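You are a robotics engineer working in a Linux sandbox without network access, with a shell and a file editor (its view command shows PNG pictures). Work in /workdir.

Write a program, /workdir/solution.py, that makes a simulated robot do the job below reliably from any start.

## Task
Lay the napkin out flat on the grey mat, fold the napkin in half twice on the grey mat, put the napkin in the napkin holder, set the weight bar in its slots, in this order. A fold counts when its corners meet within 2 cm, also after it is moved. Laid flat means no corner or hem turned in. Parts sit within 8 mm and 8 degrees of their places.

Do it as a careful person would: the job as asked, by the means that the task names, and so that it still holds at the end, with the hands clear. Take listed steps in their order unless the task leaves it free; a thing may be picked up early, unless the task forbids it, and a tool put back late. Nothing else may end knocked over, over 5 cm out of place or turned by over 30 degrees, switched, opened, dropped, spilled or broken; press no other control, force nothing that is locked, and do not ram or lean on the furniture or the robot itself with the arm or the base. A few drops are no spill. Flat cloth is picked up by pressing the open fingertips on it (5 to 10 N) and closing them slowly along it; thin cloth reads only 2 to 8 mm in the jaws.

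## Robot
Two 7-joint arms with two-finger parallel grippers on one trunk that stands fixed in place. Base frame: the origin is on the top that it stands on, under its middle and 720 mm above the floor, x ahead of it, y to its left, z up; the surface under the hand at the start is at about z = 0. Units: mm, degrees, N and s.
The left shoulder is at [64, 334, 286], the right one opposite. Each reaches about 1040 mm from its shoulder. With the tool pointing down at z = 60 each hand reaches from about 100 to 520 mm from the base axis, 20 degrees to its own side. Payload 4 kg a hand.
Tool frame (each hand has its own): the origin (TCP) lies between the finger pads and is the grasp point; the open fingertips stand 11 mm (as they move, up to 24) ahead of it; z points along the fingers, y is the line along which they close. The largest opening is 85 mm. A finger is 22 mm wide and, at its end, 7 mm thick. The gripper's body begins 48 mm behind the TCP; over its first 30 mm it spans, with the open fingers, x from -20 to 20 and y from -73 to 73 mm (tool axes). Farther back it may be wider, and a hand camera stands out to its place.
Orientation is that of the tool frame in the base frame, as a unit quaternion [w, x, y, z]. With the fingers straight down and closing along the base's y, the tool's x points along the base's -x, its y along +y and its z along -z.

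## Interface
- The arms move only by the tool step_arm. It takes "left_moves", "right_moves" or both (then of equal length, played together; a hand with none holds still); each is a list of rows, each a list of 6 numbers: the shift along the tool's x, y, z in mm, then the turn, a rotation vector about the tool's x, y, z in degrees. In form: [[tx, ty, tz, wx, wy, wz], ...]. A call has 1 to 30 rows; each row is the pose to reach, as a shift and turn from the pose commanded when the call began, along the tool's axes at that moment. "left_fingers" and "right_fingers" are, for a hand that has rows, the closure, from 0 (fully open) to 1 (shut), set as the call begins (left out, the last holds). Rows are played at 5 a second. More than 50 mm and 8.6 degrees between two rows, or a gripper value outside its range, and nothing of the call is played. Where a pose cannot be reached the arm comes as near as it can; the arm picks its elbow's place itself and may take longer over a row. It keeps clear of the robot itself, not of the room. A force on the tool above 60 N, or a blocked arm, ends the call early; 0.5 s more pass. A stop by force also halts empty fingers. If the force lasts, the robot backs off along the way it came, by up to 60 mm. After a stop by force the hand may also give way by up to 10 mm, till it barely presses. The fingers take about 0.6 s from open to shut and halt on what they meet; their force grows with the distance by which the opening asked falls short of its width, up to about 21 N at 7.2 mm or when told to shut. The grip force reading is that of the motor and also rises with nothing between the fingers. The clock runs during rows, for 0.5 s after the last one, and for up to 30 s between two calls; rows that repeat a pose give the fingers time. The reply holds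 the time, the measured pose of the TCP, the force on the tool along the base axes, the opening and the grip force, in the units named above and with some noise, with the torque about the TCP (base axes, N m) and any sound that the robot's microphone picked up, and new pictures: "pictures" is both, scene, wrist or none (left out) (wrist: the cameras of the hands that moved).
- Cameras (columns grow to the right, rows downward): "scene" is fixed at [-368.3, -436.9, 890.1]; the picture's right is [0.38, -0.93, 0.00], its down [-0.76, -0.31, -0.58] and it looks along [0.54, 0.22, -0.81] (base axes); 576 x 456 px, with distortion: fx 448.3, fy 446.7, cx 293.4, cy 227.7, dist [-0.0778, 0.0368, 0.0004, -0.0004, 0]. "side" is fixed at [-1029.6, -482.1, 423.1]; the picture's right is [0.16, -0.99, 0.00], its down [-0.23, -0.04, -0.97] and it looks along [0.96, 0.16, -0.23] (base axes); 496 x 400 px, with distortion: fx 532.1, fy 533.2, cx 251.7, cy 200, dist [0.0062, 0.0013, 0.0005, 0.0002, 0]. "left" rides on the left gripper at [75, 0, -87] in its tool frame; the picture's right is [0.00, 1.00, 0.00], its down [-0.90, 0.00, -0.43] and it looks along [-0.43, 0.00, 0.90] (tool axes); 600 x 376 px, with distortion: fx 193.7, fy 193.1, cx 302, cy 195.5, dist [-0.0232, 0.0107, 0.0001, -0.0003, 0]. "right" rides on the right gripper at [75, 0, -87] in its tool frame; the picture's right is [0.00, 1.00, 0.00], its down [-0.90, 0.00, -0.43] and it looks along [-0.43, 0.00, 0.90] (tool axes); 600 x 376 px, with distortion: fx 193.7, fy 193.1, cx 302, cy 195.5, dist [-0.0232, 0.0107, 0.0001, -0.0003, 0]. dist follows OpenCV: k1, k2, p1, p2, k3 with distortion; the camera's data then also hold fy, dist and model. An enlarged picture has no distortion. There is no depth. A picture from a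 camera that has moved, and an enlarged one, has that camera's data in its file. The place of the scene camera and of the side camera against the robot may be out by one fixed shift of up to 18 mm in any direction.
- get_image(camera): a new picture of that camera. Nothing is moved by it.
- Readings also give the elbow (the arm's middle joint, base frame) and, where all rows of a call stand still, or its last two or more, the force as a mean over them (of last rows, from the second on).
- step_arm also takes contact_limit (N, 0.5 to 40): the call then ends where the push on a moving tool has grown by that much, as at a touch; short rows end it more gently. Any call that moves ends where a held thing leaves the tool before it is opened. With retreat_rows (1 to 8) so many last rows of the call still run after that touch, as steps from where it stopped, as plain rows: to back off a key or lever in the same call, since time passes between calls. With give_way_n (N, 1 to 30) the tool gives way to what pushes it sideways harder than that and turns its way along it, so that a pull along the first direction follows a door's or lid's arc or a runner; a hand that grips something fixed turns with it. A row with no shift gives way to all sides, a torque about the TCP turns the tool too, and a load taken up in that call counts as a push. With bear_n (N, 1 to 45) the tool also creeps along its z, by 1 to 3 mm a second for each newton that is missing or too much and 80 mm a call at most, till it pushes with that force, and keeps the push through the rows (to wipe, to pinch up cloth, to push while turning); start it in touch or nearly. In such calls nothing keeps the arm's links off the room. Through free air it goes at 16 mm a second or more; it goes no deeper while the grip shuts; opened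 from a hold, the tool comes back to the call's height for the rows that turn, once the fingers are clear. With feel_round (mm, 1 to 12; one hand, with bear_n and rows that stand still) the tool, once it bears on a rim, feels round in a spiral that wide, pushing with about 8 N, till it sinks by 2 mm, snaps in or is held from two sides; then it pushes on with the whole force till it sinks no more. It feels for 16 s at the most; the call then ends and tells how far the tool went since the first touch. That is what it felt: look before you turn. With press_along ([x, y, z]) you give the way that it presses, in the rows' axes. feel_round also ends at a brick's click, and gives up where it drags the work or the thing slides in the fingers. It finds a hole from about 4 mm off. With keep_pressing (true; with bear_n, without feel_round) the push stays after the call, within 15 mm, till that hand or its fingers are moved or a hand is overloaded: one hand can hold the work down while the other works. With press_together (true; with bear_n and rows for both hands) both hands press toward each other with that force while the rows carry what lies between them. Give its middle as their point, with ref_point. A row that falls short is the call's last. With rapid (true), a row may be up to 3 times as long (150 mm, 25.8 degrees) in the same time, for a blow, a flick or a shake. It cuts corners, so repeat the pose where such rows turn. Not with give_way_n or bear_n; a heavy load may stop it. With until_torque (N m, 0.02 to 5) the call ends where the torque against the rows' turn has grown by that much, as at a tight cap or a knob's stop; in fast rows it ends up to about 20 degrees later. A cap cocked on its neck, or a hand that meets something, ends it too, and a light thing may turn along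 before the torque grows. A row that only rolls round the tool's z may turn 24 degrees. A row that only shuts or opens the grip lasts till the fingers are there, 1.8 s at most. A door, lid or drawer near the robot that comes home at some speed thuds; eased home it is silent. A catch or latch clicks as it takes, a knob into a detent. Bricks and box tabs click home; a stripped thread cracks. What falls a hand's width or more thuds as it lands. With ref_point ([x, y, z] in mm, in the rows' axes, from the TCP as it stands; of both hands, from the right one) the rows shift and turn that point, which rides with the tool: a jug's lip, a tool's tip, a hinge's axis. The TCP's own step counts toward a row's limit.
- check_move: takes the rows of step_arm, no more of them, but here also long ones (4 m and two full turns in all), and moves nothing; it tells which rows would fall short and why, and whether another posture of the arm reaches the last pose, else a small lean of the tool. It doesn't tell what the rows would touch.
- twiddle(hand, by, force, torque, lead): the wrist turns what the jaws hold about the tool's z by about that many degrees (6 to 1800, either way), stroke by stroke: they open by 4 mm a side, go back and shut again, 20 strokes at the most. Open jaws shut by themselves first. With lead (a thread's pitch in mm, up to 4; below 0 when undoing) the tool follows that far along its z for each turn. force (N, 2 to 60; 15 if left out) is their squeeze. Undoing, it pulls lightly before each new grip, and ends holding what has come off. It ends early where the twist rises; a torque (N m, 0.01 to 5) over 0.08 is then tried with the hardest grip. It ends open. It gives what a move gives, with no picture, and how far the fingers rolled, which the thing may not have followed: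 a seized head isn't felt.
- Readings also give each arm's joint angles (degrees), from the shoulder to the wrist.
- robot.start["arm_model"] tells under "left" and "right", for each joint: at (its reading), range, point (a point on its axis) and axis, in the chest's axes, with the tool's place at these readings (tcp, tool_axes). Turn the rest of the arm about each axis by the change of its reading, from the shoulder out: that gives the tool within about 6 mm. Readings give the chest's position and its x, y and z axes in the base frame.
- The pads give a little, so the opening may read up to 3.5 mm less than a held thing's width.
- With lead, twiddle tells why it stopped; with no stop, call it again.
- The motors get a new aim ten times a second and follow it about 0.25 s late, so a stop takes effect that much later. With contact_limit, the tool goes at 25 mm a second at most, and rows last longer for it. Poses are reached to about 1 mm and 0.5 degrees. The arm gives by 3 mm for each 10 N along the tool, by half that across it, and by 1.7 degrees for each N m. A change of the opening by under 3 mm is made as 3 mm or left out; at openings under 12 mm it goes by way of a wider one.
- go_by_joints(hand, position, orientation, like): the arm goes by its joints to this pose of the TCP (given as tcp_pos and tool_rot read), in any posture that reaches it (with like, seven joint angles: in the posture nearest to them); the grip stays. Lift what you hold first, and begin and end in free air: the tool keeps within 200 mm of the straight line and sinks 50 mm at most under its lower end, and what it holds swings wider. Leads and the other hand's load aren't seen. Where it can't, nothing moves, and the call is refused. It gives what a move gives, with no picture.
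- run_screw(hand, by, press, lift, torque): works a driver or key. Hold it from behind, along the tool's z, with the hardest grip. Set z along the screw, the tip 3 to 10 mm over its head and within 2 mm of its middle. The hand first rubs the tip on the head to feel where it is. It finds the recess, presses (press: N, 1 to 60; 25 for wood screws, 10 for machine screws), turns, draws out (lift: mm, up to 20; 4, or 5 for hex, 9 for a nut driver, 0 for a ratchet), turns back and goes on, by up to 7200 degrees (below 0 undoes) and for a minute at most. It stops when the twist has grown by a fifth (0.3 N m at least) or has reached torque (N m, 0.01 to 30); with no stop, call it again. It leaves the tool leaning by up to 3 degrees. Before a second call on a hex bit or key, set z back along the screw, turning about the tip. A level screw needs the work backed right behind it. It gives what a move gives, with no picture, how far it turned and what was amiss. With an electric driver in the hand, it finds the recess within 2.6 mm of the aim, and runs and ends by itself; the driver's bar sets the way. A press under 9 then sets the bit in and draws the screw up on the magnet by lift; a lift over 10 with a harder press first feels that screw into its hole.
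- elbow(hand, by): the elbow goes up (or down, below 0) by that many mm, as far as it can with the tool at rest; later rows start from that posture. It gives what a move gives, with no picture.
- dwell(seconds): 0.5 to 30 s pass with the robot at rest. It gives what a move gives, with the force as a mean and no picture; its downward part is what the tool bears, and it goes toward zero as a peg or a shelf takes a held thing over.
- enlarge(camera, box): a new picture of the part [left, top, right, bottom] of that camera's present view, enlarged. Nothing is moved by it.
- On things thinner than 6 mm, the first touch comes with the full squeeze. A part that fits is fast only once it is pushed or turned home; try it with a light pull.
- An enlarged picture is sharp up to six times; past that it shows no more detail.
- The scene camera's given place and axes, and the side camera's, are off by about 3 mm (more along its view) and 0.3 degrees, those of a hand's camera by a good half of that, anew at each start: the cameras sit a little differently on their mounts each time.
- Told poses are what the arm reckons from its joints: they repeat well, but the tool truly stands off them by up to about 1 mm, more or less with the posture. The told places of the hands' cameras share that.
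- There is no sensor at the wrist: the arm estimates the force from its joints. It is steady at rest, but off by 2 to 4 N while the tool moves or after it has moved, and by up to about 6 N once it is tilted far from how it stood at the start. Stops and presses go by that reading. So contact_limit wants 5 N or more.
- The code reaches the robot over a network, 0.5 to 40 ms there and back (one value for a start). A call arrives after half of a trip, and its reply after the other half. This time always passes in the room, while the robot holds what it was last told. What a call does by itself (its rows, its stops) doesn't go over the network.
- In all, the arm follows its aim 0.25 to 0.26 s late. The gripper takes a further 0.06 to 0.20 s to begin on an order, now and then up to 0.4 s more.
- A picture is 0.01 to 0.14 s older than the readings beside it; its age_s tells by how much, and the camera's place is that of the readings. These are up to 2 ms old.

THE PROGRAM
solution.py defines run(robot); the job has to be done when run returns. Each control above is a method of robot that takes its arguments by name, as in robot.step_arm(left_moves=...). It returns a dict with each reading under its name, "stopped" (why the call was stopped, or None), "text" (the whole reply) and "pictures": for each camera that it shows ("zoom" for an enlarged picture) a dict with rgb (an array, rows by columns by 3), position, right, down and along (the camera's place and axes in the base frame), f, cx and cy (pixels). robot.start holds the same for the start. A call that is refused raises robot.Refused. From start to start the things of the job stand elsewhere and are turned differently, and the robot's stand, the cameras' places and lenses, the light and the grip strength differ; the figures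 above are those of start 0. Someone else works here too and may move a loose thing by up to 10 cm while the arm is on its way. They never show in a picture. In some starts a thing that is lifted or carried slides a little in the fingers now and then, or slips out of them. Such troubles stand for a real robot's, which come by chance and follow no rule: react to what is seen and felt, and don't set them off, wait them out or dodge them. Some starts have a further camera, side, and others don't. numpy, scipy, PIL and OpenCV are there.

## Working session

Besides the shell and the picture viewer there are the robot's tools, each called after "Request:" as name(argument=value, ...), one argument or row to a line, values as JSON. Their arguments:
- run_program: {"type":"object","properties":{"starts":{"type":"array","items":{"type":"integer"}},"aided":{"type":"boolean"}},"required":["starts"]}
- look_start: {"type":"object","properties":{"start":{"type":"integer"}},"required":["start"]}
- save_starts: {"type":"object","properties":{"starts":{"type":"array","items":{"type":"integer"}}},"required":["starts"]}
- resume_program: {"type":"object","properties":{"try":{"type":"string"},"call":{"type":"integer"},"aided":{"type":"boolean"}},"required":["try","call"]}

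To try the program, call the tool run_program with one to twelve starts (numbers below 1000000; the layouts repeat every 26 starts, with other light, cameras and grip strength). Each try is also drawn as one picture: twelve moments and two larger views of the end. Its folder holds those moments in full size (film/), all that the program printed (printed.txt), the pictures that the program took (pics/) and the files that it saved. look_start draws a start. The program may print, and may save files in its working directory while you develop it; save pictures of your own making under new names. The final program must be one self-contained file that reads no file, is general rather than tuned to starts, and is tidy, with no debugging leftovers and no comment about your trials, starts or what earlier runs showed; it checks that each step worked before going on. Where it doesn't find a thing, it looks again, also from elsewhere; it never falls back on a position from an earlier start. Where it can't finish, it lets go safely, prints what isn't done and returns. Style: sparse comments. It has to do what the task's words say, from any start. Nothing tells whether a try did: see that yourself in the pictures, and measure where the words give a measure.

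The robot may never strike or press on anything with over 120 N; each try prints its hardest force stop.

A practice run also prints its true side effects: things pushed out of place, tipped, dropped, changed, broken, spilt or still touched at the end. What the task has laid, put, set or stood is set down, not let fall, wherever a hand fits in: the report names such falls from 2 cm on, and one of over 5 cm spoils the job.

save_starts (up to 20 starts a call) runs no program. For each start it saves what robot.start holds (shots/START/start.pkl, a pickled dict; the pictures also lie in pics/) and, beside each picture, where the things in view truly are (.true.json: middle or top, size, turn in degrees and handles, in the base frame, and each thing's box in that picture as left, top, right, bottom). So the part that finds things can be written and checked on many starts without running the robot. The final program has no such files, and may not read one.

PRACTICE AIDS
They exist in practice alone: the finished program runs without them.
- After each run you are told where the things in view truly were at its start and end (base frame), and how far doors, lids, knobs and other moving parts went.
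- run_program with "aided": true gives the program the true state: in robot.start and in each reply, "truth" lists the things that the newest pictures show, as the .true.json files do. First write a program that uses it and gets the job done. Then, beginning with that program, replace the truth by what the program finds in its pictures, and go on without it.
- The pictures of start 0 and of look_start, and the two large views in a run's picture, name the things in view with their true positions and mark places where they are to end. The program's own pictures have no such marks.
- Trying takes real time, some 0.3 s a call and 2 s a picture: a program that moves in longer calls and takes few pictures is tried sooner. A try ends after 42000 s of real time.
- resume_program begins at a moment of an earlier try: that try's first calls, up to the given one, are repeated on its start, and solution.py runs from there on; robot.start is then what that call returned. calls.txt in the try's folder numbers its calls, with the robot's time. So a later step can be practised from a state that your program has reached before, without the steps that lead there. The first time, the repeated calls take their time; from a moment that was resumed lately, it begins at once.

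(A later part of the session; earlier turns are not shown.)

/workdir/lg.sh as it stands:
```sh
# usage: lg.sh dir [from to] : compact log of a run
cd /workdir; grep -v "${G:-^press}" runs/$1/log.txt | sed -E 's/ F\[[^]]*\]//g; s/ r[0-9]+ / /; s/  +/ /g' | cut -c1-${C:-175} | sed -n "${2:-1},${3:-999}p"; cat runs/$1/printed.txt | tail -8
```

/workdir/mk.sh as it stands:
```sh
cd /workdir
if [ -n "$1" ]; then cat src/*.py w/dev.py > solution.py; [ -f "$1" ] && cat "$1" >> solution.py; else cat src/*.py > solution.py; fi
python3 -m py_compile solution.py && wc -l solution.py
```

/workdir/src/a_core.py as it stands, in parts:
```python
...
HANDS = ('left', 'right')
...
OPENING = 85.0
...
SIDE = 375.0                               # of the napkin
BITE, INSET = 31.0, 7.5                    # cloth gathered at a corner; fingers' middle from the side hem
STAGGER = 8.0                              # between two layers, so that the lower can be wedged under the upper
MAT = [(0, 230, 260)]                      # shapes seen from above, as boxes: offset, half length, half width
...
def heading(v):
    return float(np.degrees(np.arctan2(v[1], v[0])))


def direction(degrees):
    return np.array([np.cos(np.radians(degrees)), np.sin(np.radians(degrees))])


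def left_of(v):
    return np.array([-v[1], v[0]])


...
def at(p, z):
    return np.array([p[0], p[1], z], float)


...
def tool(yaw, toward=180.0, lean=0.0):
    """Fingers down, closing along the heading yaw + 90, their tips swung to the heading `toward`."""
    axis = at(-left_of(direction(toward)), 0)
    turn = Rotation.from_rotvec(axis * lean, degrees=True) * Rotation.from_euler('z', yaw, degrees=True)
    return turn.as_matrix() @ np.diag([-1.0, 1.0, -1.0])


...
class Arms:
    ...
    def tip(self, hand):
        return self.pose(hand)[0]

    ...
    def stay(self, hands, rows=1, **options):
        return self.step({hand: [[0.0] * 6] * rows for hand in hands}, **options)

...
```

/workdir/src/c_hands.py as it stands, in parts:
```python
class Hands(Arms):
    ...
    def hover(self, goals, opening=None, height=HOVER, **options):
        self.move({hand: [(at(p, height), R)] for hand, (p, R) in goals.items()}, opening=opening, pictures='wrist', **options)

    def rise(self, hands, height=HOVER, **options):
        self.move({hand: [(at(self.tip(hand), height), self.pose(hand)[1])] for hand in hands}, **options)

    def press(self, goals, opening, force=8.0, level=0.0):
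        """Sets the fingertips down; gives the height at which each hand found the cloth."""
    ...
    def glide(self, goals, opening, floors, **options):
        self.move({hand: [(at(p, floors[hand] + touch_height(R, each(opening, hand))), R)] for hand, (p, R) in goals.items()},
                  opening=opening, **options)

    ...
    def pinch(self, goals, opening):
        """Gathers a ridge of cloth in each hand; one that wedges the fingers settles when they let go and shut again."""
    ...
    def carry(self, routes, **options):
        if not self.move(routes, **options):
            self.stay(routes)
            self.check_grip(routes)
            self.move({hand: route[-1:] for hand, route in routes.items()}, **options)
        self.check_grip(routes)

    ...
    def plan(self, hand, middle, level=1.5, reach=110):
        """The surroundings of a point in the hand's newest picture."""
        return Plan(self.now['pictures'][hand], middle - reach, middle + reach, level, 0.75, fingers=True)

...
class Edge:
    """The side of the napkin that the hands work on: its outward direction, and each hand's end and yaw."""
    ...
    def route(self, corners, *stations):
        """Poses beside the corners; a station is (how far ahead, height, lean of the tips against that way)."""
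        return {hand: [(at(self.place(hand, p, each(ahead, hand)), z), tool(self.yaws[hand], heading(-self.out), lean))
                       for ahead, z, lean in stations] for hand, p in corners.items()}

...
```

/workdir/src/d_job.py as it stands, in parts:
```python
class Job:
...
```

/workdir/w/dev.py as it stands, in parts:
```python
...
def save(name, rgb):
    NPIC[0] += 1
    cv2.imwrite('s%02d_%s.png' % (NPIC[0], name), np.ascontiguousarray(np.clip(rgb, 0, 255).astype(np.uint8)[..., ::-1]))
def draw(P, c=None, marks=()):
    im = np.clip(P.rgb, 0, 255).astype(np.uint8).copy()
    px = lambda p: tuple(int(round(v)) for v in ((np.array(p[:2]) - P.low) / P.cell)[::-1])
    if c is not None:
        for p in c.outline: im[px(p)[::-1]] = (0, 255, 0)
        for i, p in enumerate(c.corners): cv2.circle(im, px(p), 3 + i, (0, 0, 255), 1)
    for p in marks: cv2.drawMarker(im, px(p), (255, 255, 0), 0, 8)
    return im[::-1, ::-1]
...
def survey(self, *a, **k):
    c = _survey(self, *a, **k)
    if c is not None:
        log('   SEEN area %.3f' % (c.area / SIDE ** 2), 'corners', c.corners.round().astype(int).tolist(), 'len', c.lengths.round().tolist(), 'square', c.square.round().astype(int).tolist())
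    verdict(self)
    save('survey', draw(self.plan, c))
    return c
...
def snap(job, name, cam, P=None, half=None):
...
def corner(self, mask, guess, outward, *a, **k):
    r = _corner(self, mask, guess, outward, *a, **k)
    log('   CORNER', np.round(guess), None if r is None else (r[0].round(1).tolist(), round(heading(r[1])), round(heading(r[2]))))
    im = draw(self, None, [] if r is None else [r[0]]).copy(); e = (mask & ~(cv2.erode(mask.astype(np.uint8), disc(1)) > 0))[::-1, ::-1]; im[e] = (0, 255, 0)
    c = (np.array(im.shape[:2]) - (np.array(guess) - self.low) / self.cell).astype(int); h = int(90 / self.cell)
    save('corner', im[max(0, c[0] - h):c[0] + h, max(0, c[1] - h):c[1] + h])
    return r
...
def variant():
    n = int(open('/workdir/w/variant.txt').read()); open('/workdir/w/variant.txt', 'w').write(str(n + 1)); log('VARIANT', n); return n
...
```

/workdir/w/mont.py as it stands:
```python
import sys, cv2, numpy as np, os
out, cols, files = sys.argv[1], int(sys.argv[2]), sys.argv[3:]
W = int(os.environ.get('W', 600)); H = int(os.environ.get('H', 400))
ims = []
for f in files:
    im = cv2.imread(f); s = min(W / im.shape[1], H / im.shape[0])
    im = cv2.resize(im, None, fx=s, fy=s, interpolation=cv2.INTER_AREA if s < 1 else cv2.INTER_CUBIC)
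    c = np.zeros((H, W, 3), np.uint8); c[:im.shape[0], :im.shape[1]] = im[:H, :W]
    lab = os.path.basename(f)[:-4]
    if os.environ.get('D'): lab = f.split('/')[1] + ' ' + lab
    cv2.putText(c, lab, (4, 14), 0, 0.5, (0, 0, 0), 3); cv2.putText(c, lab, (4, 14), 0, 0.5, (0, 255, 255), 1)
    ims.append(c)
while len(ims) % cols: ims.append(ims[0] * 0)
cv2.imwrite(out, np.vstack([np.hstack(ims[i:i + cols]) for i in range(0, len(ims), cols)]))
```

```bash
cd /workdir; for s in 1 2 15; do echo; sh lg.sh 106_start$s | awk '/first_fold:11/{p=1} /second_fold/{p=0} p' | cut -c1-150; done; W=260 H=260 python3 w/mont.py w/m0.png 8 $(ls runs/106_start1/s*_ends.png | head -6) $(ls runs/106_start1/s*_survey.png | sed -n 5p)  $(ls runs/106_start1/s*_corner.png | tail -1) $(ls runs/106_start2/s*_ends.png | head -6) $(ls runs/106_start2/s*_survey.png | tail -2) $(ls runs/106_start15/s*_ends.png) $(ls runs/106_start15/s*_survey.png | tail -2) $(ls runs/106_start15/s*_tray.png | head -2)
```

```text
first_fold:11 t64.0 l[433,73,372] w1.4 r[433,-288,372] w2.2 | [[463,86,28],[464,-292,28],[433,-296,372],[433,76,372]] 0.13 387.0
first_fold:15 t67.5 l[168,73,140] w1.4 r[168,-288,140] w2.2 | [[408,86,11],[411,-290,11],[169,-296,139],[168,76,140]] 0.68 154.0
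first_fold:6 t70.0 l[289,73,110] w1.4 r[288,-285,111] w2.2 | [[408,86,11],[411,-290,11],[289,-293,110],[289,76,110]] 0.51 125.0
 CORNER [407. 80.] ([411.1, 89.6], 180, -92)
 CORNER [ 407. -294.] ([413.5, -285.3], 89, -174)
first_fold:3 t72.0 l[328,90,62] w1.4 r[330,-270,62] w2.2 | [[409,86,10],[410,-289,11],[330,-278,62],[328,93,62]] 0.5 77.0
 CORNER [411. 90.] ([410.9, 89.8], 180, -92)
 CORNER [ 414. -285.] ([412.3, -285.3], 90, -175)
first_fold:2 t73.0 l[360,90,38] w1.4 r[363,-270,39] w2.2 | [[413,87,10],[409,-289,12],[363,-278,38],[360,93,39]] 0.5 54.0
first_fold:1 t74.4 l[361,90,39] w50.4 r[363,-270,39] w50.4 | [[413,87,10],[412,-289,6],[421,-272,1],[384,97,3]] 0.51 18.0
rise:1 t75.3 l[360,90,75] w50.4 r[363,-270,75] w50.4 | [[413,87,10],[412,-289,6],[421,-272,1],[384,97,3]] 0.51 18.0
hover:2 t76.3 l[386,85,110] w85.3 r[388,-245,109] w85.3 | [[413,87,10],[412,-289,6],[421,-272,1],[384,97,3]] 0.51 18.0
 EDGE [411. 80.] 0 [412.7 79.8]
 ENDS [[400, 21], [393, 58], [384, 95], [405, -17]]
 EDGE [383. 80.] 90 [383.4 97.6]
 EDGE [ 412. -275.] 0 [ 413.3 -275.3]
 ENDS [[416, -236], [387, -206]]
 TUCK {'left': ([414.0, 87.0], 19.2)}
one_finger:2 t77.9 l[403,87,44] w22.7 r[388,-245,109] w85.3 | [[413,87,10],[412,-289,6],[421,-272,1],[384,97,3]] 0.51 18.0
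one_finger:1 t81.9 l[407,86,2] w13.0 r[387,-245,109] w85.3 | [[412,87,2],[412,-289,6],[421,-272,1],[390,98,1]] 0.51 18.0
one_finger:1 t83.2 l[411,87,1] w3.6 r[387,-245,109] w85.3 | [[412,88,0],[412,-289,6],[421,-272,1],[389,98,1]] 0.51 18.0
rise:1 t83.9 l[411,88,4] w3.6 r[387,-245,109] w85.3 | [[413,88,3],[412,-289,6],[421,-272,1],[389,98,1]] 0.51 18.0
rise:1 t85.1 l[411,88,45] w15.5 r[388,-245,109] w85.3 | [[413,88,6],[412,-289,6],[421,-272,1],[390,98,1]] 0.51 18.0
hover:2 t86.1 l[386,84,110] w85.3 r[387,-245,110] w85.3 | [[413,88,6],[412,-289,6],[421,-272,1],[390,98,1]] 0.51 18.0
 EDGE [411. 80.] 0 [411.9 79.8]
 ENDS [[401, 21], [397, 58], [390, 94], [405, -16]]
 EDGE [387. 80.] 90 [387.2 98.3]
 EDGE [ 412. -275.] 0 [ 412.5 -275.3]
 ENDS [[416, -236], [390, -204]]
 TUCK {'left': ([413.0, 87.0], 14.8)}
one_finger:2 t87.6 l[404,88,45] w18.0 r[387,-245,110] w85.3 | [[413,88,6],[412,-289,6],[421,-272,1],[390,98,1]] 0.51 18.0
one_finger:1 t90.7 l[408,87,1] w10.8 r[387,-245,110] w85.3 | [[412,88,0],[412,-289,6],[421,-272,1],[389,98,1]] 0.51 18.0
one_finger:1 t91.9 l[410,88,1] w3.2 r[387,-245,110] w85.3 | [[411,89,1],[412,-289,6],[421,-272,1],[388,98,2]] 0.51 18.0
rise:1 t92.7 l[411,88,6] w3.6 r[387,-245,110] w85.3 | [[413,88,5],[412,-289,6],[421,-272,1],[389,98,1]] 0.51 18.0
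rise:1 t93.9 l[411,88,46] w16.6 r[387,-245,110] w85.3 | [[413,88,5],[412,-289,6],[421,-272,1],[389,98,1]] 0.51 18.0
hover:2 t95.3 l[386,84,109] w85.3 r[387,-245,110] w85.3 | [[413,88,5],[412,-289,6],[421,-272,1],[389,98,1]] 0.51 18.0
 EDGE [411. 80.] 0 [411.9 79.8]
 ENDS [[401, 21], [397, 58], [389, 95], [405, -17]]
 EDGE [387. 80.] 90 [387.2 97.6]
 EDGE [ 412. -275.] 0 [ 412.5 -275.3]
 ENDS [[416, -236], [390, -204]]
 TUCK {'left': ([413.0, 87.0], 14.8)}
one_finger:2 t96.9 l[404,87,45] w18.0 r[387,-245,110] w85.3 | [[413,88,5],[412,-289,6],[421,-272,1],[389,98,1]] 0.51 18.0
one_finger:1 t100.2 l[408,86,2] w7.6 r[387,-245,110] w85.3 | [[411,88,0],[412,-289,6],[421,-272,1],[397,98,2]] 0.52 18.0
one_finger:1 t101.4 l[411,86,1] w4.7 r[387,-245,110] w85.3 | [[409,88,0],[411,-289,7],[422,-274,1],[402,99,1]] 0.51 18.0
rise:1 t102.2 l[410,88,3] w4.3 r[387,-245,110] w85.3 | [[414,88,1],[411,-289,7],[422,-274,1],[400,98,1]] 0.51 18.0
rise:1 t103.4 l[411,88,46] w15.5 r[387,-245,110] w85.3 | [[414,88,1],[411,-289,7],[422,-274,1],[400,98,1]] 0.51 18.0
survey:9 t105.9 l[331,131,388] w85.3 r[399,-521,251] w85.3 | [[414,88,1],[411,-289,7],[422,-274,1],[400,98,1]] 0.51 18.0
 SEEN area 0.493 corners [[226, 79], [239, -299], [418, -270], [413, 85]] len [378.0, 181.0, 356.0, 188.0] square [[230, 84], [239, -302], [418, -270]
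 TRUE folds 1 open 0.51 top 18.0 mid [324.0, -100.0, 2.0] d03 17 d12 20 spread 387.2 [[414,88,1],[411,-289,7],[422,-274,1],[400,98,1]]

first_fold:11 t78.6 l[431,72,372] w1.6 r[431,-287,372] w1.6 | [[470,85,31],[457,-289,30],[431,-293,372],[435,74,370]] 0.13 387.0
first_fold:15 t82.1 l[166,73,139] w1.6 r[167,-288,140] w1.6 | [[407,87,3],[407,-287,9],[166,-294,139],[171,74,134]] 0.68 154.0
first_fold:6 t83.8 l[288,73,110] w1.6 r[286,-288,110] w1.6 | [[407,87,3],[407,-287,9],[286,-293,110],[292,74,108]] 0.52 125.0
 CORNER [405. 81.] ([405.6, 85.4], 176, -92)
 CORNER [ 405. -295.] ([412.2, -291.5], 87, 178)
first_fold:3 t85.0 l[321,85,62] w1.6 r[329,-275,62] w1.6 | [[407,87,3],[407,-287,9],[328,-281,62],[326,87,59]] 0.51 77.0
 CORNER [406. 85.] ([405.4, 84.9], 176, -92)
 CORNER [ 412. -291.] ([409.9, -291.2], 83, 178)
first_fold:2 t86.0 l[355,86,39] w1.6 r[360,-276,39] w1.6 | [[410,87,3],[406,-287,9],[360,-281,38],[360,87,37]] 0.5 53.0
first_fold:1 t87.3 l[356,86,39] w50.4 r[360,-275,39] w50.4 | [[410,87,5],[408,-287,6],[399,-279,3],[375,67,10]] 0.5 22.0
rise:1 t88.2 l[355,85,75] w50.4 r[360,-275,76] w50.4 | [[410,87,5],[408,-287,6],[399,-279,3],[375,67,10]] 0.5 22.0
hover:2 t89.9 l[380,80,110] w85.2 r[384,-253,109] w85.2 | [[410,87,5],[408,-287,6],[399,-279,3],[375,67,10]] 0.5 22.0
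 EDGE [405. 75.] 0 [407.9 74.9]
 ENDS [[374, 19], [371, 59], [408, 83], [398, -24]]
 EDGE [361. 75.] 90 [360.6 86.6]
 EDGE [ 410. -281.] 0 [ 409.4 -281.2]
 ENDS [[400, -243], [367, -213]]
 EDGE [ 390. -281.] -90 [ 389.9 -290.9]
 TUCK {'left': ([409.0, 76.0], 37.2), 'right': ([411.0, -274.0], 9.5)}
one_finger:2 t91.4 l[390,76,45] w40.0 r[405,-273,44] w12.3 | [[410,87,5],[408,-287,6],[399,-279,3],[375,67,10]] 0.5 22.0
one_finger:1 t94.6 l[397,75,2] w20.8 r[407,-274,2] w6.8 | [[407,87,1],[408,-287,0],[410,-278,1],[384,59,1]] 0.5 19.0
one_finger:1 t95.8 l[408,74,2] w2.9 r[408,-274,1] w4.0 | [[409,86,0],[404,-287,0],[406,-277,1],[398,59,1]] 0.48 19.0
rise:1 t97.0 l[408,76,3] w2.0 r[408,-274,5] w4.0 | [[408,88,1],[406,-286,1],[408,-277,2],[396,60,2]] 0.48 19.0
rise:1 t98.2 l[408,76,44] w16.0 r[408,-274,46] w16.0 | [[428,87,1],[406,-286,1],[408,-277,2],[393,62,2]] 0.5 20.0
hover:2 t99.6 l[380,80,110] w85.2 r[386,-251,109] w84.8 | [[428,87,1],[406,-286,1],[408,-277,2],[393,62,2]] 0.5 20.0
 EDGE [405. 75.] 0 [422.9 74.9]
 ENDS [[416, -23], [401, 20], [401, 58], [388, 89]]
 EDGE [391. 75.] 90 [390.6 88.9]
 EDGE [ 410. -281.] 0 [ 407.2 -281.2]
 ENDS [[409, -243]]
 TUCK {'left': ([424.0, 78.0], 22.2)}
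one_finger:2 t101.1 l[412,78,45] w24.8 r[386,-251,109] w84.8 | [[428,87,1],[406,-286,1],[408,-277,2],[393,62,2]] 0.5 20.0
one_finger:1 t104.1 l[417,78,3] w12.3 r[386,-251,109] w84.8 | [[426,85,0],[406,-286,1],[408,-277,2],[402,61,1]] 0.49 19.0
one_finger:1 t105.3 l[421,78,2] w2.9 r[386,-251,109] w84.8 | [[423,85,0],[405,-284,1],[407,-275,2],[410,60,1]] 0.49 19.0
rise:1 t106.0 l[421,79,4] w2.9 r[386,-251,109] w84.8 | [[423,85,0],[405,-284,1],[407,-275,2],[411,61,2]] 0.49 19.0
rise:1 t107.2 l[422,79,45] w16.0 r[386,-251,109] w84.8 | [[441,87,2],[405,-284,1],[407,-275,2],[409,64,2]] 0.5 20.0
hover:2 t108.6 l[380,80,110] w85.2 r[385,-251,110] w84.8 | [[441,87,2],[405,-284,1],[407,-275,2],[409,64,2]] 0.5 20.0
 EDGE [405. 75.] 0 [440.1 74.9]
 ENDS [[425, -23], [414, 21], [417, 58], [405, 90]]
 EDGE [407. 75.] 90 [407.1 91.1]
 EDGE [ 410. -281.] 0 [ 406.4 -281.2]
 ENDS [[410, -243]]
 TUCK {'left': ([442.0, 80.0], 23.0)}
one_finger:2 t110.2 l[430,80,45] w26.4 r[385,-251,110] w84.8 | [[441,87,2],[405,-284,1],[407,-275,2],[409,64,2]] 0.5 20.0
one_finger:1 t113.3 l[434,80,3] w13.7 r[385,-251,110] w84.8 | [[439,87,0],[404,-282,1],[407,-274,2],[421,64,1]] 0.49 20.0
one_finger:1 t114.5 l[439,80,3] w3.6 r[385,-251,110] w84.8 | [[440,87,0],[404,-279,1],[407,-271,2],[428,63,1]] 0.49 20.0
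rise:1 t115.2 l[439,81,4] w3.2 r[385,-251,110] w84.8 | [[441,87,0],[404,-279,1],[407,-271,2],[428,64,2]] 0.49 19.0
rise:1 t116.4 l[439,80,45] w16.4 r[385,-251,110] w84.8 | [[456,89,2],[404,-279,1],[407,-271,2],[429,67,3]] 0.49 20.0
survey:9 t118.9 l[329,131,388] w85.2 r[402,-520,250] w84.8 | [[456,89,2],[404,-279,1],[407,-271,2],[429,67,3]] 0.49 20.0
 SEEN area 0.473 corners [[281, 112], [224, -263], [401, -275], [455, 73]] len [379.0, 177.0, 352.0, 178.0] square [[285, 114], [223, -267], [402, -28
 TRUE folds 1 open 0.49 top 20.0 mid [344.0, -82.0, 3.0] d03 35 d12 9 spread 371.7 [[456,89,2],[404,-279,1],[407,-271,2],[429,67,3]]

first_fold:11 t63.9 l[433,73,372] w2.0 r[433,-287,372] w2.0 | [[472,91,31],[456,-286,25],[433,-295,369],[434,77,372]] 0.11 387.0
first_fold:15 t67.4 l[168,72,140] w2.0 r[169,-287,140] w2.0 | [[410,90,8],[411,-288,5],[167,-294,136],[168,75,139]] 0.69 154.0
first_fold:6 t69.2 l[289,72,111] w2.0 r[290,-287,111] w2.0 | [[410,90,8],[411,-288,5],[290,-294,107],[290,75,111]] 0.52 126.0
 CORNER [407. 80.] ([412.2, 89.5], 178, -92)
 CORNER [ 407. -294.] ([416.0, -286.8], 90, -176)
first_fold:4 t70.8 l[329,89,61] w2.0 r[332,-270,61] w2.0 | [[411,90,8],[410,-287,5],[332,-277,57],[330,93,61]] 0.52 76.0
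 CORNER [412. 89.] ([411.4, 89.7], 179, -92)
 CORNER [ 416. -287.] ([416.2, -286.7], 90, -178)
first_fold:2 t71.9 l[361,89,39] w2.0 r[366,-269,40] w2.0 | [[417,91,8],[409,-287,6],[366,-276,36],[363,93,39]] 0.51 54.0
first_fold:1 t73.2 l[361,89,39] w50.4 r[366,-269,40] w50.4 | [[417,91,8],[410,-287,1],[411,-275,2],[393,95,2]] 0.52 17.0
rise:1 t73.9 l[361,89,76] w50.4 r[366,-270,75] w50.4 | [[417,91,8],[410,-287,1],[411,-275,2],[393,95,2]] 0.52 17.0
hover:2 t75.0 l[387,85,110] w85.1 r[391,-246,110] w85.1 | [[417,91,8],[410,-287,1],[411,-275,2],[393,95,2]] 0.52 17.0
 EDGE [411. 80.] 0 [416.2 79.7]
 ENDS [[412, 13], [416, 50], [416, 88], [404, -19]]
 EDGE [ 416. -277.] 0 [ 413.5 -276.7]
 ENDS [[416, -242], [414, -207]]
survey:7 t77.2 l[330,131,388] w85.1 r[399,-521,249] w85.1 | [[417,91,8],[410,-287,1],[411,-275,2],[393,95,2]] 0.52 17.0
 SEEN area 0.496 corners [[220, 80], [230, -296], [407, -280], [416, 86]] len [377.0, 178.0, 366.0, 197.0] square [[220, 85], [231, -301], [406, -286]
 TRUE folds 1 open 0.52 top 17.0 mid [320.0, -98.0, 2.0] d03 25 d12 12 spread 382.4 [[417,91,8],[410,-287,1],[411,-275,2],[393,95,2]]
```

View /workdir/w/m0.png

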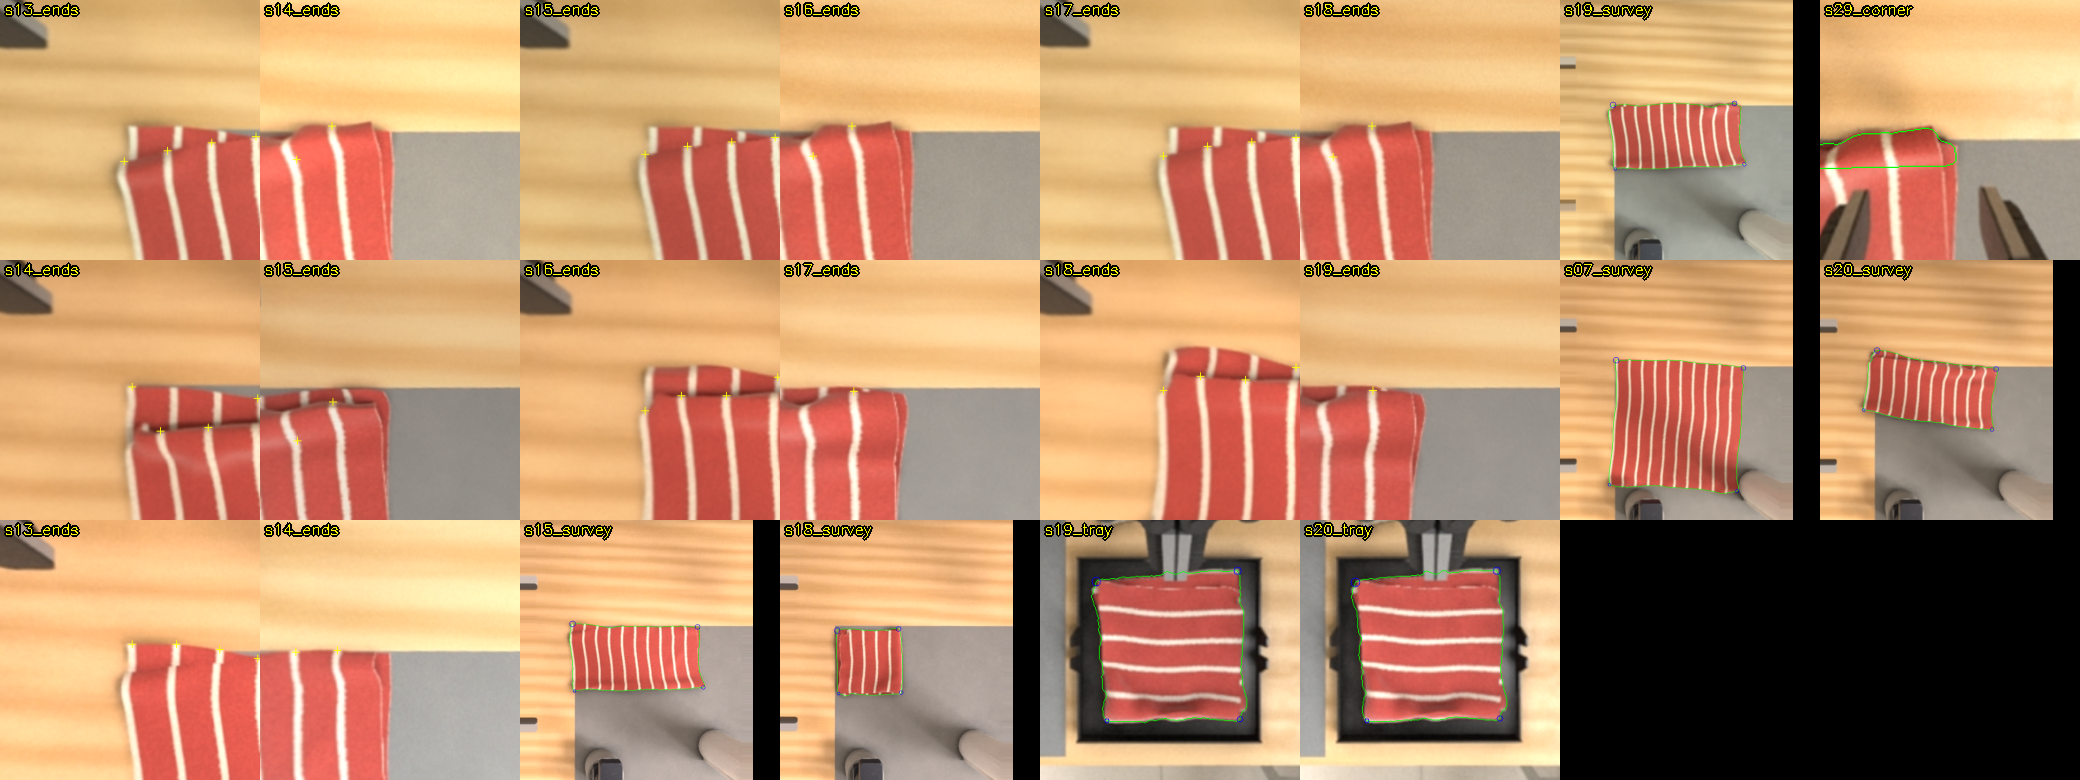

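```bash
cd /workdir
sed -n 24,30p runs/106_start15/calls.txt; sed -n 24,30p runs/106_start1/calls.txt
cat > w/e1.py <<'E'
def take(self, edge, guesses, ahead, opening):
    hands, goals = self.hands, {}
    hands.hover(edge.goals(guesses, ahead + 15), opening)
    for hand, guess in guesses.items():
        corner, *hems = hands.corner(hand, guess, edge.out + edge.sides[hand])
        across, along = sorted(hems, key=lambda hem: abs(hem @ edge.out))
        turn = np.clip(heading((-across @ edge.sides[hand], across @ edge.out)), -15, 15)
        turn *= np.sign(left_of(edge.out) @ edge.sides[hand])
        out = direction(heading(edge.out) + turn)
        goals[hand] = (corner + ahead * out + INSET * direction(heading(-edge.sides[hand]) + turn), tool(edge.yaws[hand] + turn))
    hands.pinch(goals, opening)
    span = np.linalg.norm(hands.tip('left') - hands.tip('right')) + 2 * INSET
    hands.carry({hand: [(hands.tip(hand) + at(-10 * edge.out, 40), tool(edge.yaws[hand]))] for hand in HANDS}, pace=20)
    return span
def run(robot):
    self = Job(robot); hands = self.hands
    cloth = self.survey()
    span = take(self, Edge(cloth.far, left_of(cloth.far), dict.fromkeys(HANDS, heading(cloth.far) + 90)), {'left': cloth.square[3], 'right': cloth.square[2]}, -31.2, 42)
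    half = np.clip(span, SIDE - 3, SIDE + 3) / 2
    edge = Edge(direction(0), direction(90), dict.fromkeys(HANDS, 90))
    hem = np.array([self.mat[0] + MAT[0][1] - 4, -107])
    corners = {hand: hem + side * half for hand, side in edge.sides.items()}
    hands.carry(edge.route(corners, (-8, 160, 0), (-8, 285, 0), (27, 356, 0)), pace=35)
    hands.carry(edge.route(corners, (2, 321, 0), (-58, 297, 0), (-148, 217, 12), (-236, 126, 24)), pace=28)
    hands.carry(edge.route(corners, (-178, 135, 12), (-124, 100, 0)), pace=28, pictures='wrist')
    for station, options in (((-84, 58, 0), {'pictures': 'wrist'}), ((-50, 26, 0), {})):
        corners = edge.corners(hands, corners)
        middle = (corners['left'][1] + corners['right'][1]) / 2 + STAGGER
        aims = {hand: np.array([p[0], middle]) + half * edge.sides[hand] for hand, p in corners.items()}
        hands.carry(edge.route(aims, station), pace=22, **options)
    snap(self, 'z26', 'side', at(aims['right'] - [40, 0], 15), 70)
    floors = hands.press(edge.goals(aims, -47), 0, 7.0, 2.0)
    snap(self, 'down', 'side', at(aims['right'] - [40, 0], 15), 70)
    for opening in (13, 22, 30, 37):
        hands.glide(edge.goals(aims, -48 + opening / 2), opening, floors)
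    hands.rise(HANDS)
    hands.hover(edge.goals(corners, -25, {'left': 5, 'right': 40}), OPENING, 110)
    for h in HANDS: save(h, draw(hands.plan(h, corners[h], 2.5)))
    self.survey()
E
sh mk.sh w/e1.py
```

```text
24 46.1 s step_arm
25 47.0 s step_arm
26 49.0 s step_arm
27 49.9 s step_arm
28 53.5 s step_arm
29 53.5 s enlarge
30 55.8 s step_arm
24 47.3 s step_arm
25 49.2 s step_arm
26 50.1 s step_arm
27 53.7 s step_arm
28 53.7 s enlarge
29 56.7 s step_arm
30 57.9 s step_arm
979 solution.py
```

Request:
resume_program(
  try="106_start15",
  call=25,
  aided=true,
)

```text
start 15: the program ran to its end; ended at 88 s after 27 calls; force stops 0; side effects: none; picture: runs/107_start15/film.png
truly, at the start (base frame, mm): napkin middle [253.0, -35.0, 11.0], its own corners [[91.0, 86.0, 1.0], [154.0, -182.0, 1.0], [311.0, -185.0, 3.0], [283.0, 127.0, 2.0]], 54% lying open; grey mat top [182.0, -180.0, 0.0], turned -90.0 degrees; napkin holder top [100.0, -580.0, 4.0], turned -90.0 degrees; weight bar middle [294.0, -616.0, 17.0], turned -77.0 degrees
truly, at the end (base frame, mm): napkin middle [330.0, -96.0, 3.0], its own corners [[430.0, 90.0, 8.0], [415.0, -286.0, 1.0], [417.0, -273.0, 2.0], [415.0, 92.0, 2.0]], 48% lying open; grey mat top [182.0, -180.0, 0.0], turned -90.0 degrees; napkin holder top [100.0, -580.0, 4.0], turned -90.0 degrees; weight bar middle [294.0, -616.0, 17.0], turned -77.0 degrees; napkin holder middle [100.0, -580.0, 21.0], turned -90.0 degrees
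```

```bash
cd /workdir; d=$(ls runs | tail -1); G=xx sh lg.sh $d; W=330 H=300 python3 w/mont.py w/m0.png 6 runs/$d/s[0-9]*.png
```

```text
survey:13 t50.3 l[331,131,384] w85.1 r[399,-520,249] w84.8 | [[145,100,1],[146,-280,1],[517,-285,1],[520,90,4]] 1.0 5.0
 LOCATE MAT z0 score 0.25 [ 180.7 -180.9] -0.25
 SEEN area 0.973 corners [[148, 100], [148, -276], [509, -281], [516, 88]] len [376.0, 362.0, 369.0, 369.0] square [[146, 102], [145, -282], [511, -281], [518, 90]]
 TRUE folds 0 open 1.0 top 5.0 mid [335.0, -95.0, 1.0] d03 375 d12 371 spread 535.4 [[145,100,1],[146,-280,1],[517,-285,1],[520,90,4]]
hover:9 t54.7 l[501,84,75] w42.0 r[496,-275,74] w42.0 | [[145,100,1],[146,-280,1],[517,-285,1],[520,90,4]] 1.0 5.0
 CORNER [518. 90.] ([519.8, 90.9], -176, -90)
 CORNER [ 511. -281.] ([518.7, -284.5], 87, -180)
press:4 t56.2 l[488,83,0] w42.0 r[488,-275,1] w42.0 | [[145,100,1],[146,-280,1],[517,-285,1],[520,90,1]] 1.0 5.0
press:2 t57.1 l[489,83,-1] w42.3 r[488,-275,-1] w42.3 | [[145,100,1],[146,-280,1],[518,-285,0],[522,90,0]] 1.0 5.0
press:2 t58.0 l[489,83,-1] w42.3 r[488,-275,-1] w42.8 | [[145,100,1],[146,-280,1],[518,-285,0],[522,90,0]] 1.0 5.0
pinch:1 t63.5 l[490,82,1] w2.5 r[488,-275,1] w2.0 | [[166,104,1],[162,-276,1],[501,-284,0],[504,89,0]] 0.95 16.0
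take:3 t64.6 l[478,84,37] w2.5 r[478,-276,38] w2.0 | [[166,104,1],[162,-276,1],[481,-284,22],[483,89,21]] 0.88 52.0
run:12 t67.5 l[434,72,356] w2.5 r[435,-285,356] w2.0 | [[450,91,29],[462,-288,28],[440,-293,341],[439,78,341]] 0.1 371.0
run:15 t71.1 l[170,72,125] w2.5 r[170,-286,126] w2.0 | [[411,89,9],[414,-289,6],[167,-294,110],[170,77,109]] 0.68 139.0
run:6 t73.1 l[284,70,100] w2.5 r[283,-286,99] w2.0 | [[411,89,9],[414,-289,6],[285,-294,83],[295,75,87]] 0.52 115.0
 CORNER [407. 79.] ([412.2, 89.2], -179, -90)
 CORNER [ 407. -293.] ([420.3, -287.8], 93, -177)
run:4 t74.5 l[328,88,58] w2.5 r[336,-270,58] w2.0 | [[413,90,8],[412,-287,6],[338,-278,41],[338,94,45]] 0.5 73.0
 CORNER [412. 89.] ([414.5, 90.2], -180, -92)
 CORNER [ 420. -288.] ([418.3, -285.8], 90, -176)
run:3 t75.7 l[364,88,26] w2.5 r[368,-268,26] w2.0 | [[421,91,8],[411,-286,6],[370,-276,10],[375,94,13]] 0.49 41.0
press:2 t76.8 l[367,89,4] w2.5 r[371,-268,4] w2.0 | [[423,91,10],[409,-286,6],[386,-275,2],[383,94,2]] 0.49 24.0
press:2 t77.7 l[368,89,2] w2.5 r[371,-268,2] w2.0 | [[423,90,10],[409,-286,7],[386,-275,1],[384,94,1]] 0.49 23.0
press:2 t78.6 l[368,89,2] w2.5 r[371,-268,2] w2.0 | [[423,90,10],[409,-286,7],[386,-275,1],[384,94,1]] 0.49 23.0
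run:1 t79.9 l[372,88,2] w13.2 r[376,-269,2] w12.9 | [[425,90,10],[410,-287,4],[396,-275,1],[393,93,1]] 0.49 23.0
run:1 t81.1 l[378,88,2] w22.4 r[382,-268,2] w22.1 | [[429,90,6],[413,-286,1],[406,-275,1],[403,93,1]] 0.49 22.0
run:1 t82.3 l[382,89,1] w30.5 r[385,-268,1] w30.0 | [[429,90,7],[413,-286,0],[414,-274,1],[412,93,1]] 0.49 20.0
run:1 t83.5 l[385,89,0] w37.5 r[390,-268,1] w36.7 | [[431,90,8],[415,-286,1],[419,-275,1],[416,93,1]] 0.48 19.0
rise:2 t84.4 l[385,91,75] w37.5 r[389,-268,75] w36.7 | [[430,90,8],[415,-286,1],[417,-273,2],[415,92,2]] 0.48 20.0
hover:1 t85.6 l[390,84,110] w84.8 r[394,-246,110] w84.8 | [[430,90,8],[415,-286,1],[417,-273,2],[415,92,2]] 0.48 20.0
survey:7 t87.6 l[330,131,388] w84.8 r[398,-519,250] w84.8 | [[430,90,8],[415,-286,1],[417,-273,2],[415,92,2]] 0.48 20.0
 SEEN area 0.472 corners [[240, 85], [239, -292], [412, -280], [430, 85]] len [377.0, 173.0, 365.0, 189.0] square [[243, 90], [241, -296], [414, -285], [430, 91]]
 TRUE folds 0 open 0.48 top 20.0 mid [330.0, -96.0, 3.0] d03 16 d12 13 spread 378.0 [[430,90,8],[415,-286,1],[417,-273,2],[415,92,2]]
```

View /workdir/w/m0.png

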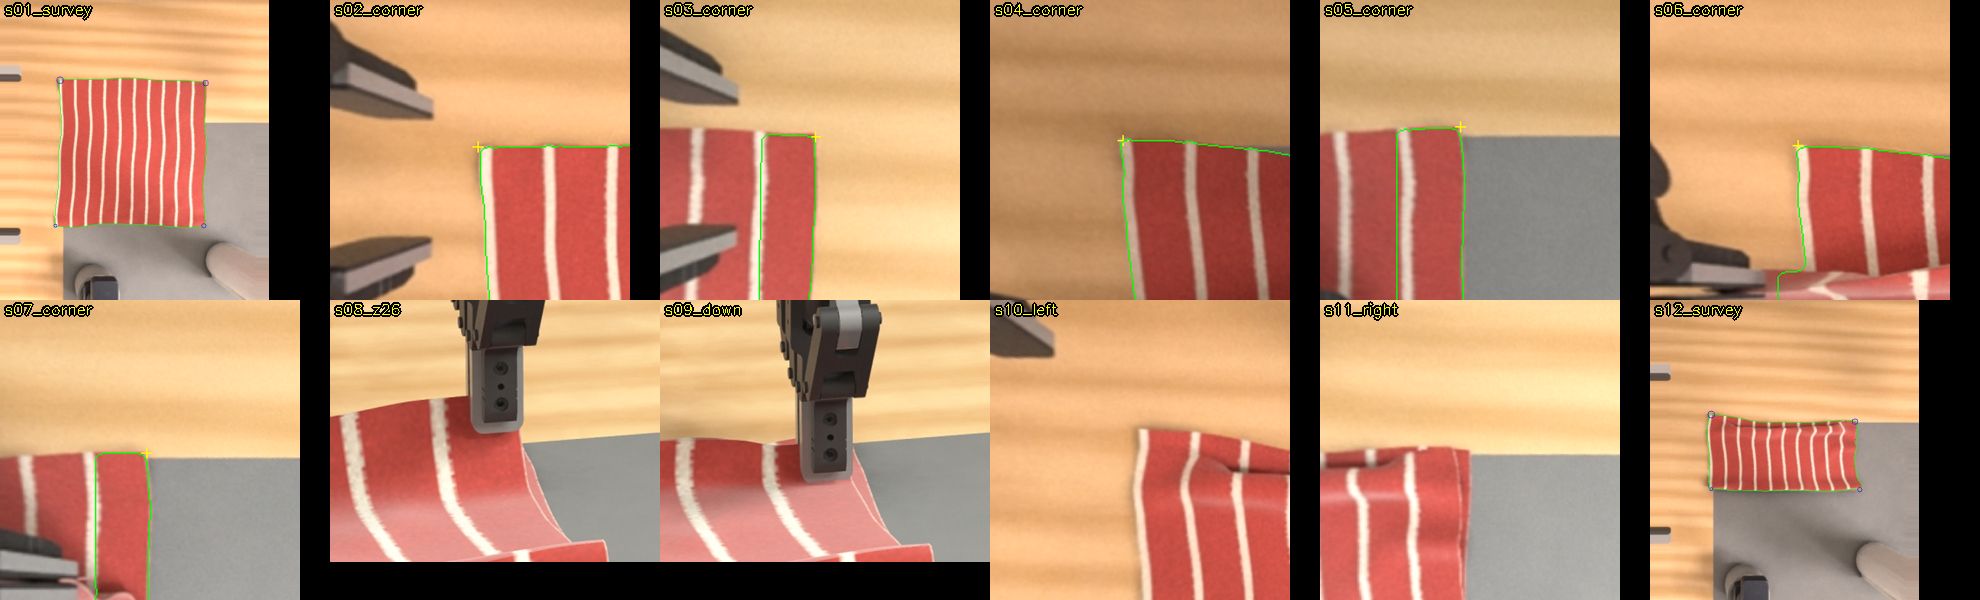

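```bash
cd /workdir
sed -n 26,36p runs/107_start15/calls.txt
cat > w/e1.py <<'E'
def run(robot):
    self = Job(robot); hands = self.hands; v = variant()
    hands.shut = dict.fromkeys(HANDS, True)
    half = (np.linalg.norm(hands.tip('left') - hands.tip('right')) + 2 * INSET + 3) / 2
    edge = Edge(direction(0), direction(90), dict.fromkeys(HANDS, 90))
    hem = np.array([406, -107])
    lean = (0, -20)[v]
    corners = {hand: hem + side * half for hand, side in edge.sides.items()}
    hands.carry(edge.route(corners, (-8, 160, 0), (-8, 285, 0), (27, 356, 0)), pace=35)
    hands.carry(edge.route(corners, (2, 321, 0), (-58, 297, 0), (-148, 217, 12), (-215, 150, 20)), pace=28)
    hands.carry(edge.route(corners, (-175, 150, 12), (-125, 125, 0)), pace=28, pictures='wrist')
    for station in ((-85, 82, 0), (-52, 30, lean)):
        corners = edge.corners(hands, corners)
        middle = (corners['left'][1] + corners['right'][1]) / 2 + STAGGER
        aims = {hand: np.array([p[0], middle]) + half * edge.sides[hand] for hand, p in corners.items()}
        hands.carry(edge.route(aims, station), pace=22, pictures='wrist')
    try: edge.corners(hands, corners)
    except Failed: pass
    floors = hands.press(edge.goals(aims, -45, lean=lean), 0, 7.0, 2.0)
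    if lean: hands.glide(edge.goals(aims, -45), 0, floors)
    hands.stay(HANDS, 1, pictures='wrist')
    try: edge.corners(hands, corners)
    except Failed: pass
    for opening in (13, 22, 30, 37):
        hands.glide(edge.goals(aims, -45 + opening / 2), opening, floors)
    hands.rise(HANDS)
    hands.hover(edge.goals(corners, -25, {'left': 5, 'right': 40}), OPENING, 110)
    for h in HANDS: save(h, draw(hands.plan(h, corners[h], 2.5)))
    self.survey()
E
echo 0 > w/variant.txt; sh mk.sh w/e1.py
```

```text
26 50.3 s step_arm
27 50.3 s enlarge
28 54.7 s step_arm
29 56.2 s step_arm
30 57.1 s step_arm
31 58.0 s step_arm
32 63.5 s step_arm
33 64.6 s step_arm
34 67.5 s step_arm
35 71.1 s step_arm
36 73.1 s step_arm
969 solution.py
```

Request:
resume_program(
  try="107_start15",
  call=33,
  aided=true,
)

```text
start 15: the program ran to its end; ended at 88 s after 16 calls; force stops 0; side effects: none; picture: runs/108_start15/film.png
truly, at the start (base frame, mm): napkin middle [253.0, -35.0, 11.0], its own corners [[91.0, 86.0, 1.0], [154.0, -182.0, 1.0], [311.0, -185.0, 3.0], [283.0, 127.0, 2.0]], 54% lying open; grey mat top [182.0, -180.0, 0.0], turned -90.0 degrees; napkin holder top [100.0, -580.0, 4.0], turned -90.0 degrees; weight bar middle [294.0, -616.0, 17.0], turned -77.0 degrees
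truly, at the end (base frame, mm): napkin middle [335.0, -100.0, 4.0], its own corners [[422.0, 87.0, 1.0], [417.0, -288.0, 1.0], [417.0, -276.0, 2.0], [420.0, 94.0, 1.0]], 46% lying open; grey mat top [182.0, -180.0, 0.0], turned -90.0 degrees; napkin holder top [100.0, -580.0, 4.0], turned -90.0 degrees; weight bar middle [294.0, -616.0, 17.0], turned -77.0 degrees; napkin holder middle [100.0, -580.0, 21.0], turned -90.0 degrees
```

Request:
resume_program(
  try="107_start15",
  call=33,
  aided=true,
)

```text
start 15: the program ran to its end; ended at 92 s after 21 calls; force stops 0; side effects: none; picture: runs/109_start15/film.png
truly, at the start (base frame, mm): napkin middle [253.0, -35.0, 11.0], its own corners [[91.0, 86.0, 1.0], [154.0, -182.0, 1.0], [311.0, -185.0, 3.0], [283.0, 127.0, 2.0]], 54% lying open; grey mat top [182.0, -180.0, 0.0], turned -90.0 degrees; napkin holder top [100.0, -580.0, 4.0], turned -90.0 degrees; weight bar middle [294.0, -616.0, 17.0], turned -77.0 degrees
truly, at the end (base frame, mm): napkin middle [335.0, -101.0, 3.0], its own corners [[416.0, 87.0, 10.0], [417.0, -289.0, 4.0], [440.0, -274.0, 1.0], [386.0, 93.0, 1.0]], 48% lying open; grey mat top [182.0, -180.0, 0.0], turned -90.0 degrees; napkin holder top [100.0, -580.0, 4.0], turned -90.0 degrees; weight bar middle [294.0, -616.0, 17.0], turned -77.0 degrees; napkin holder middle [100.0, -580.0, 21.0], turned -90.0 degrees
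```

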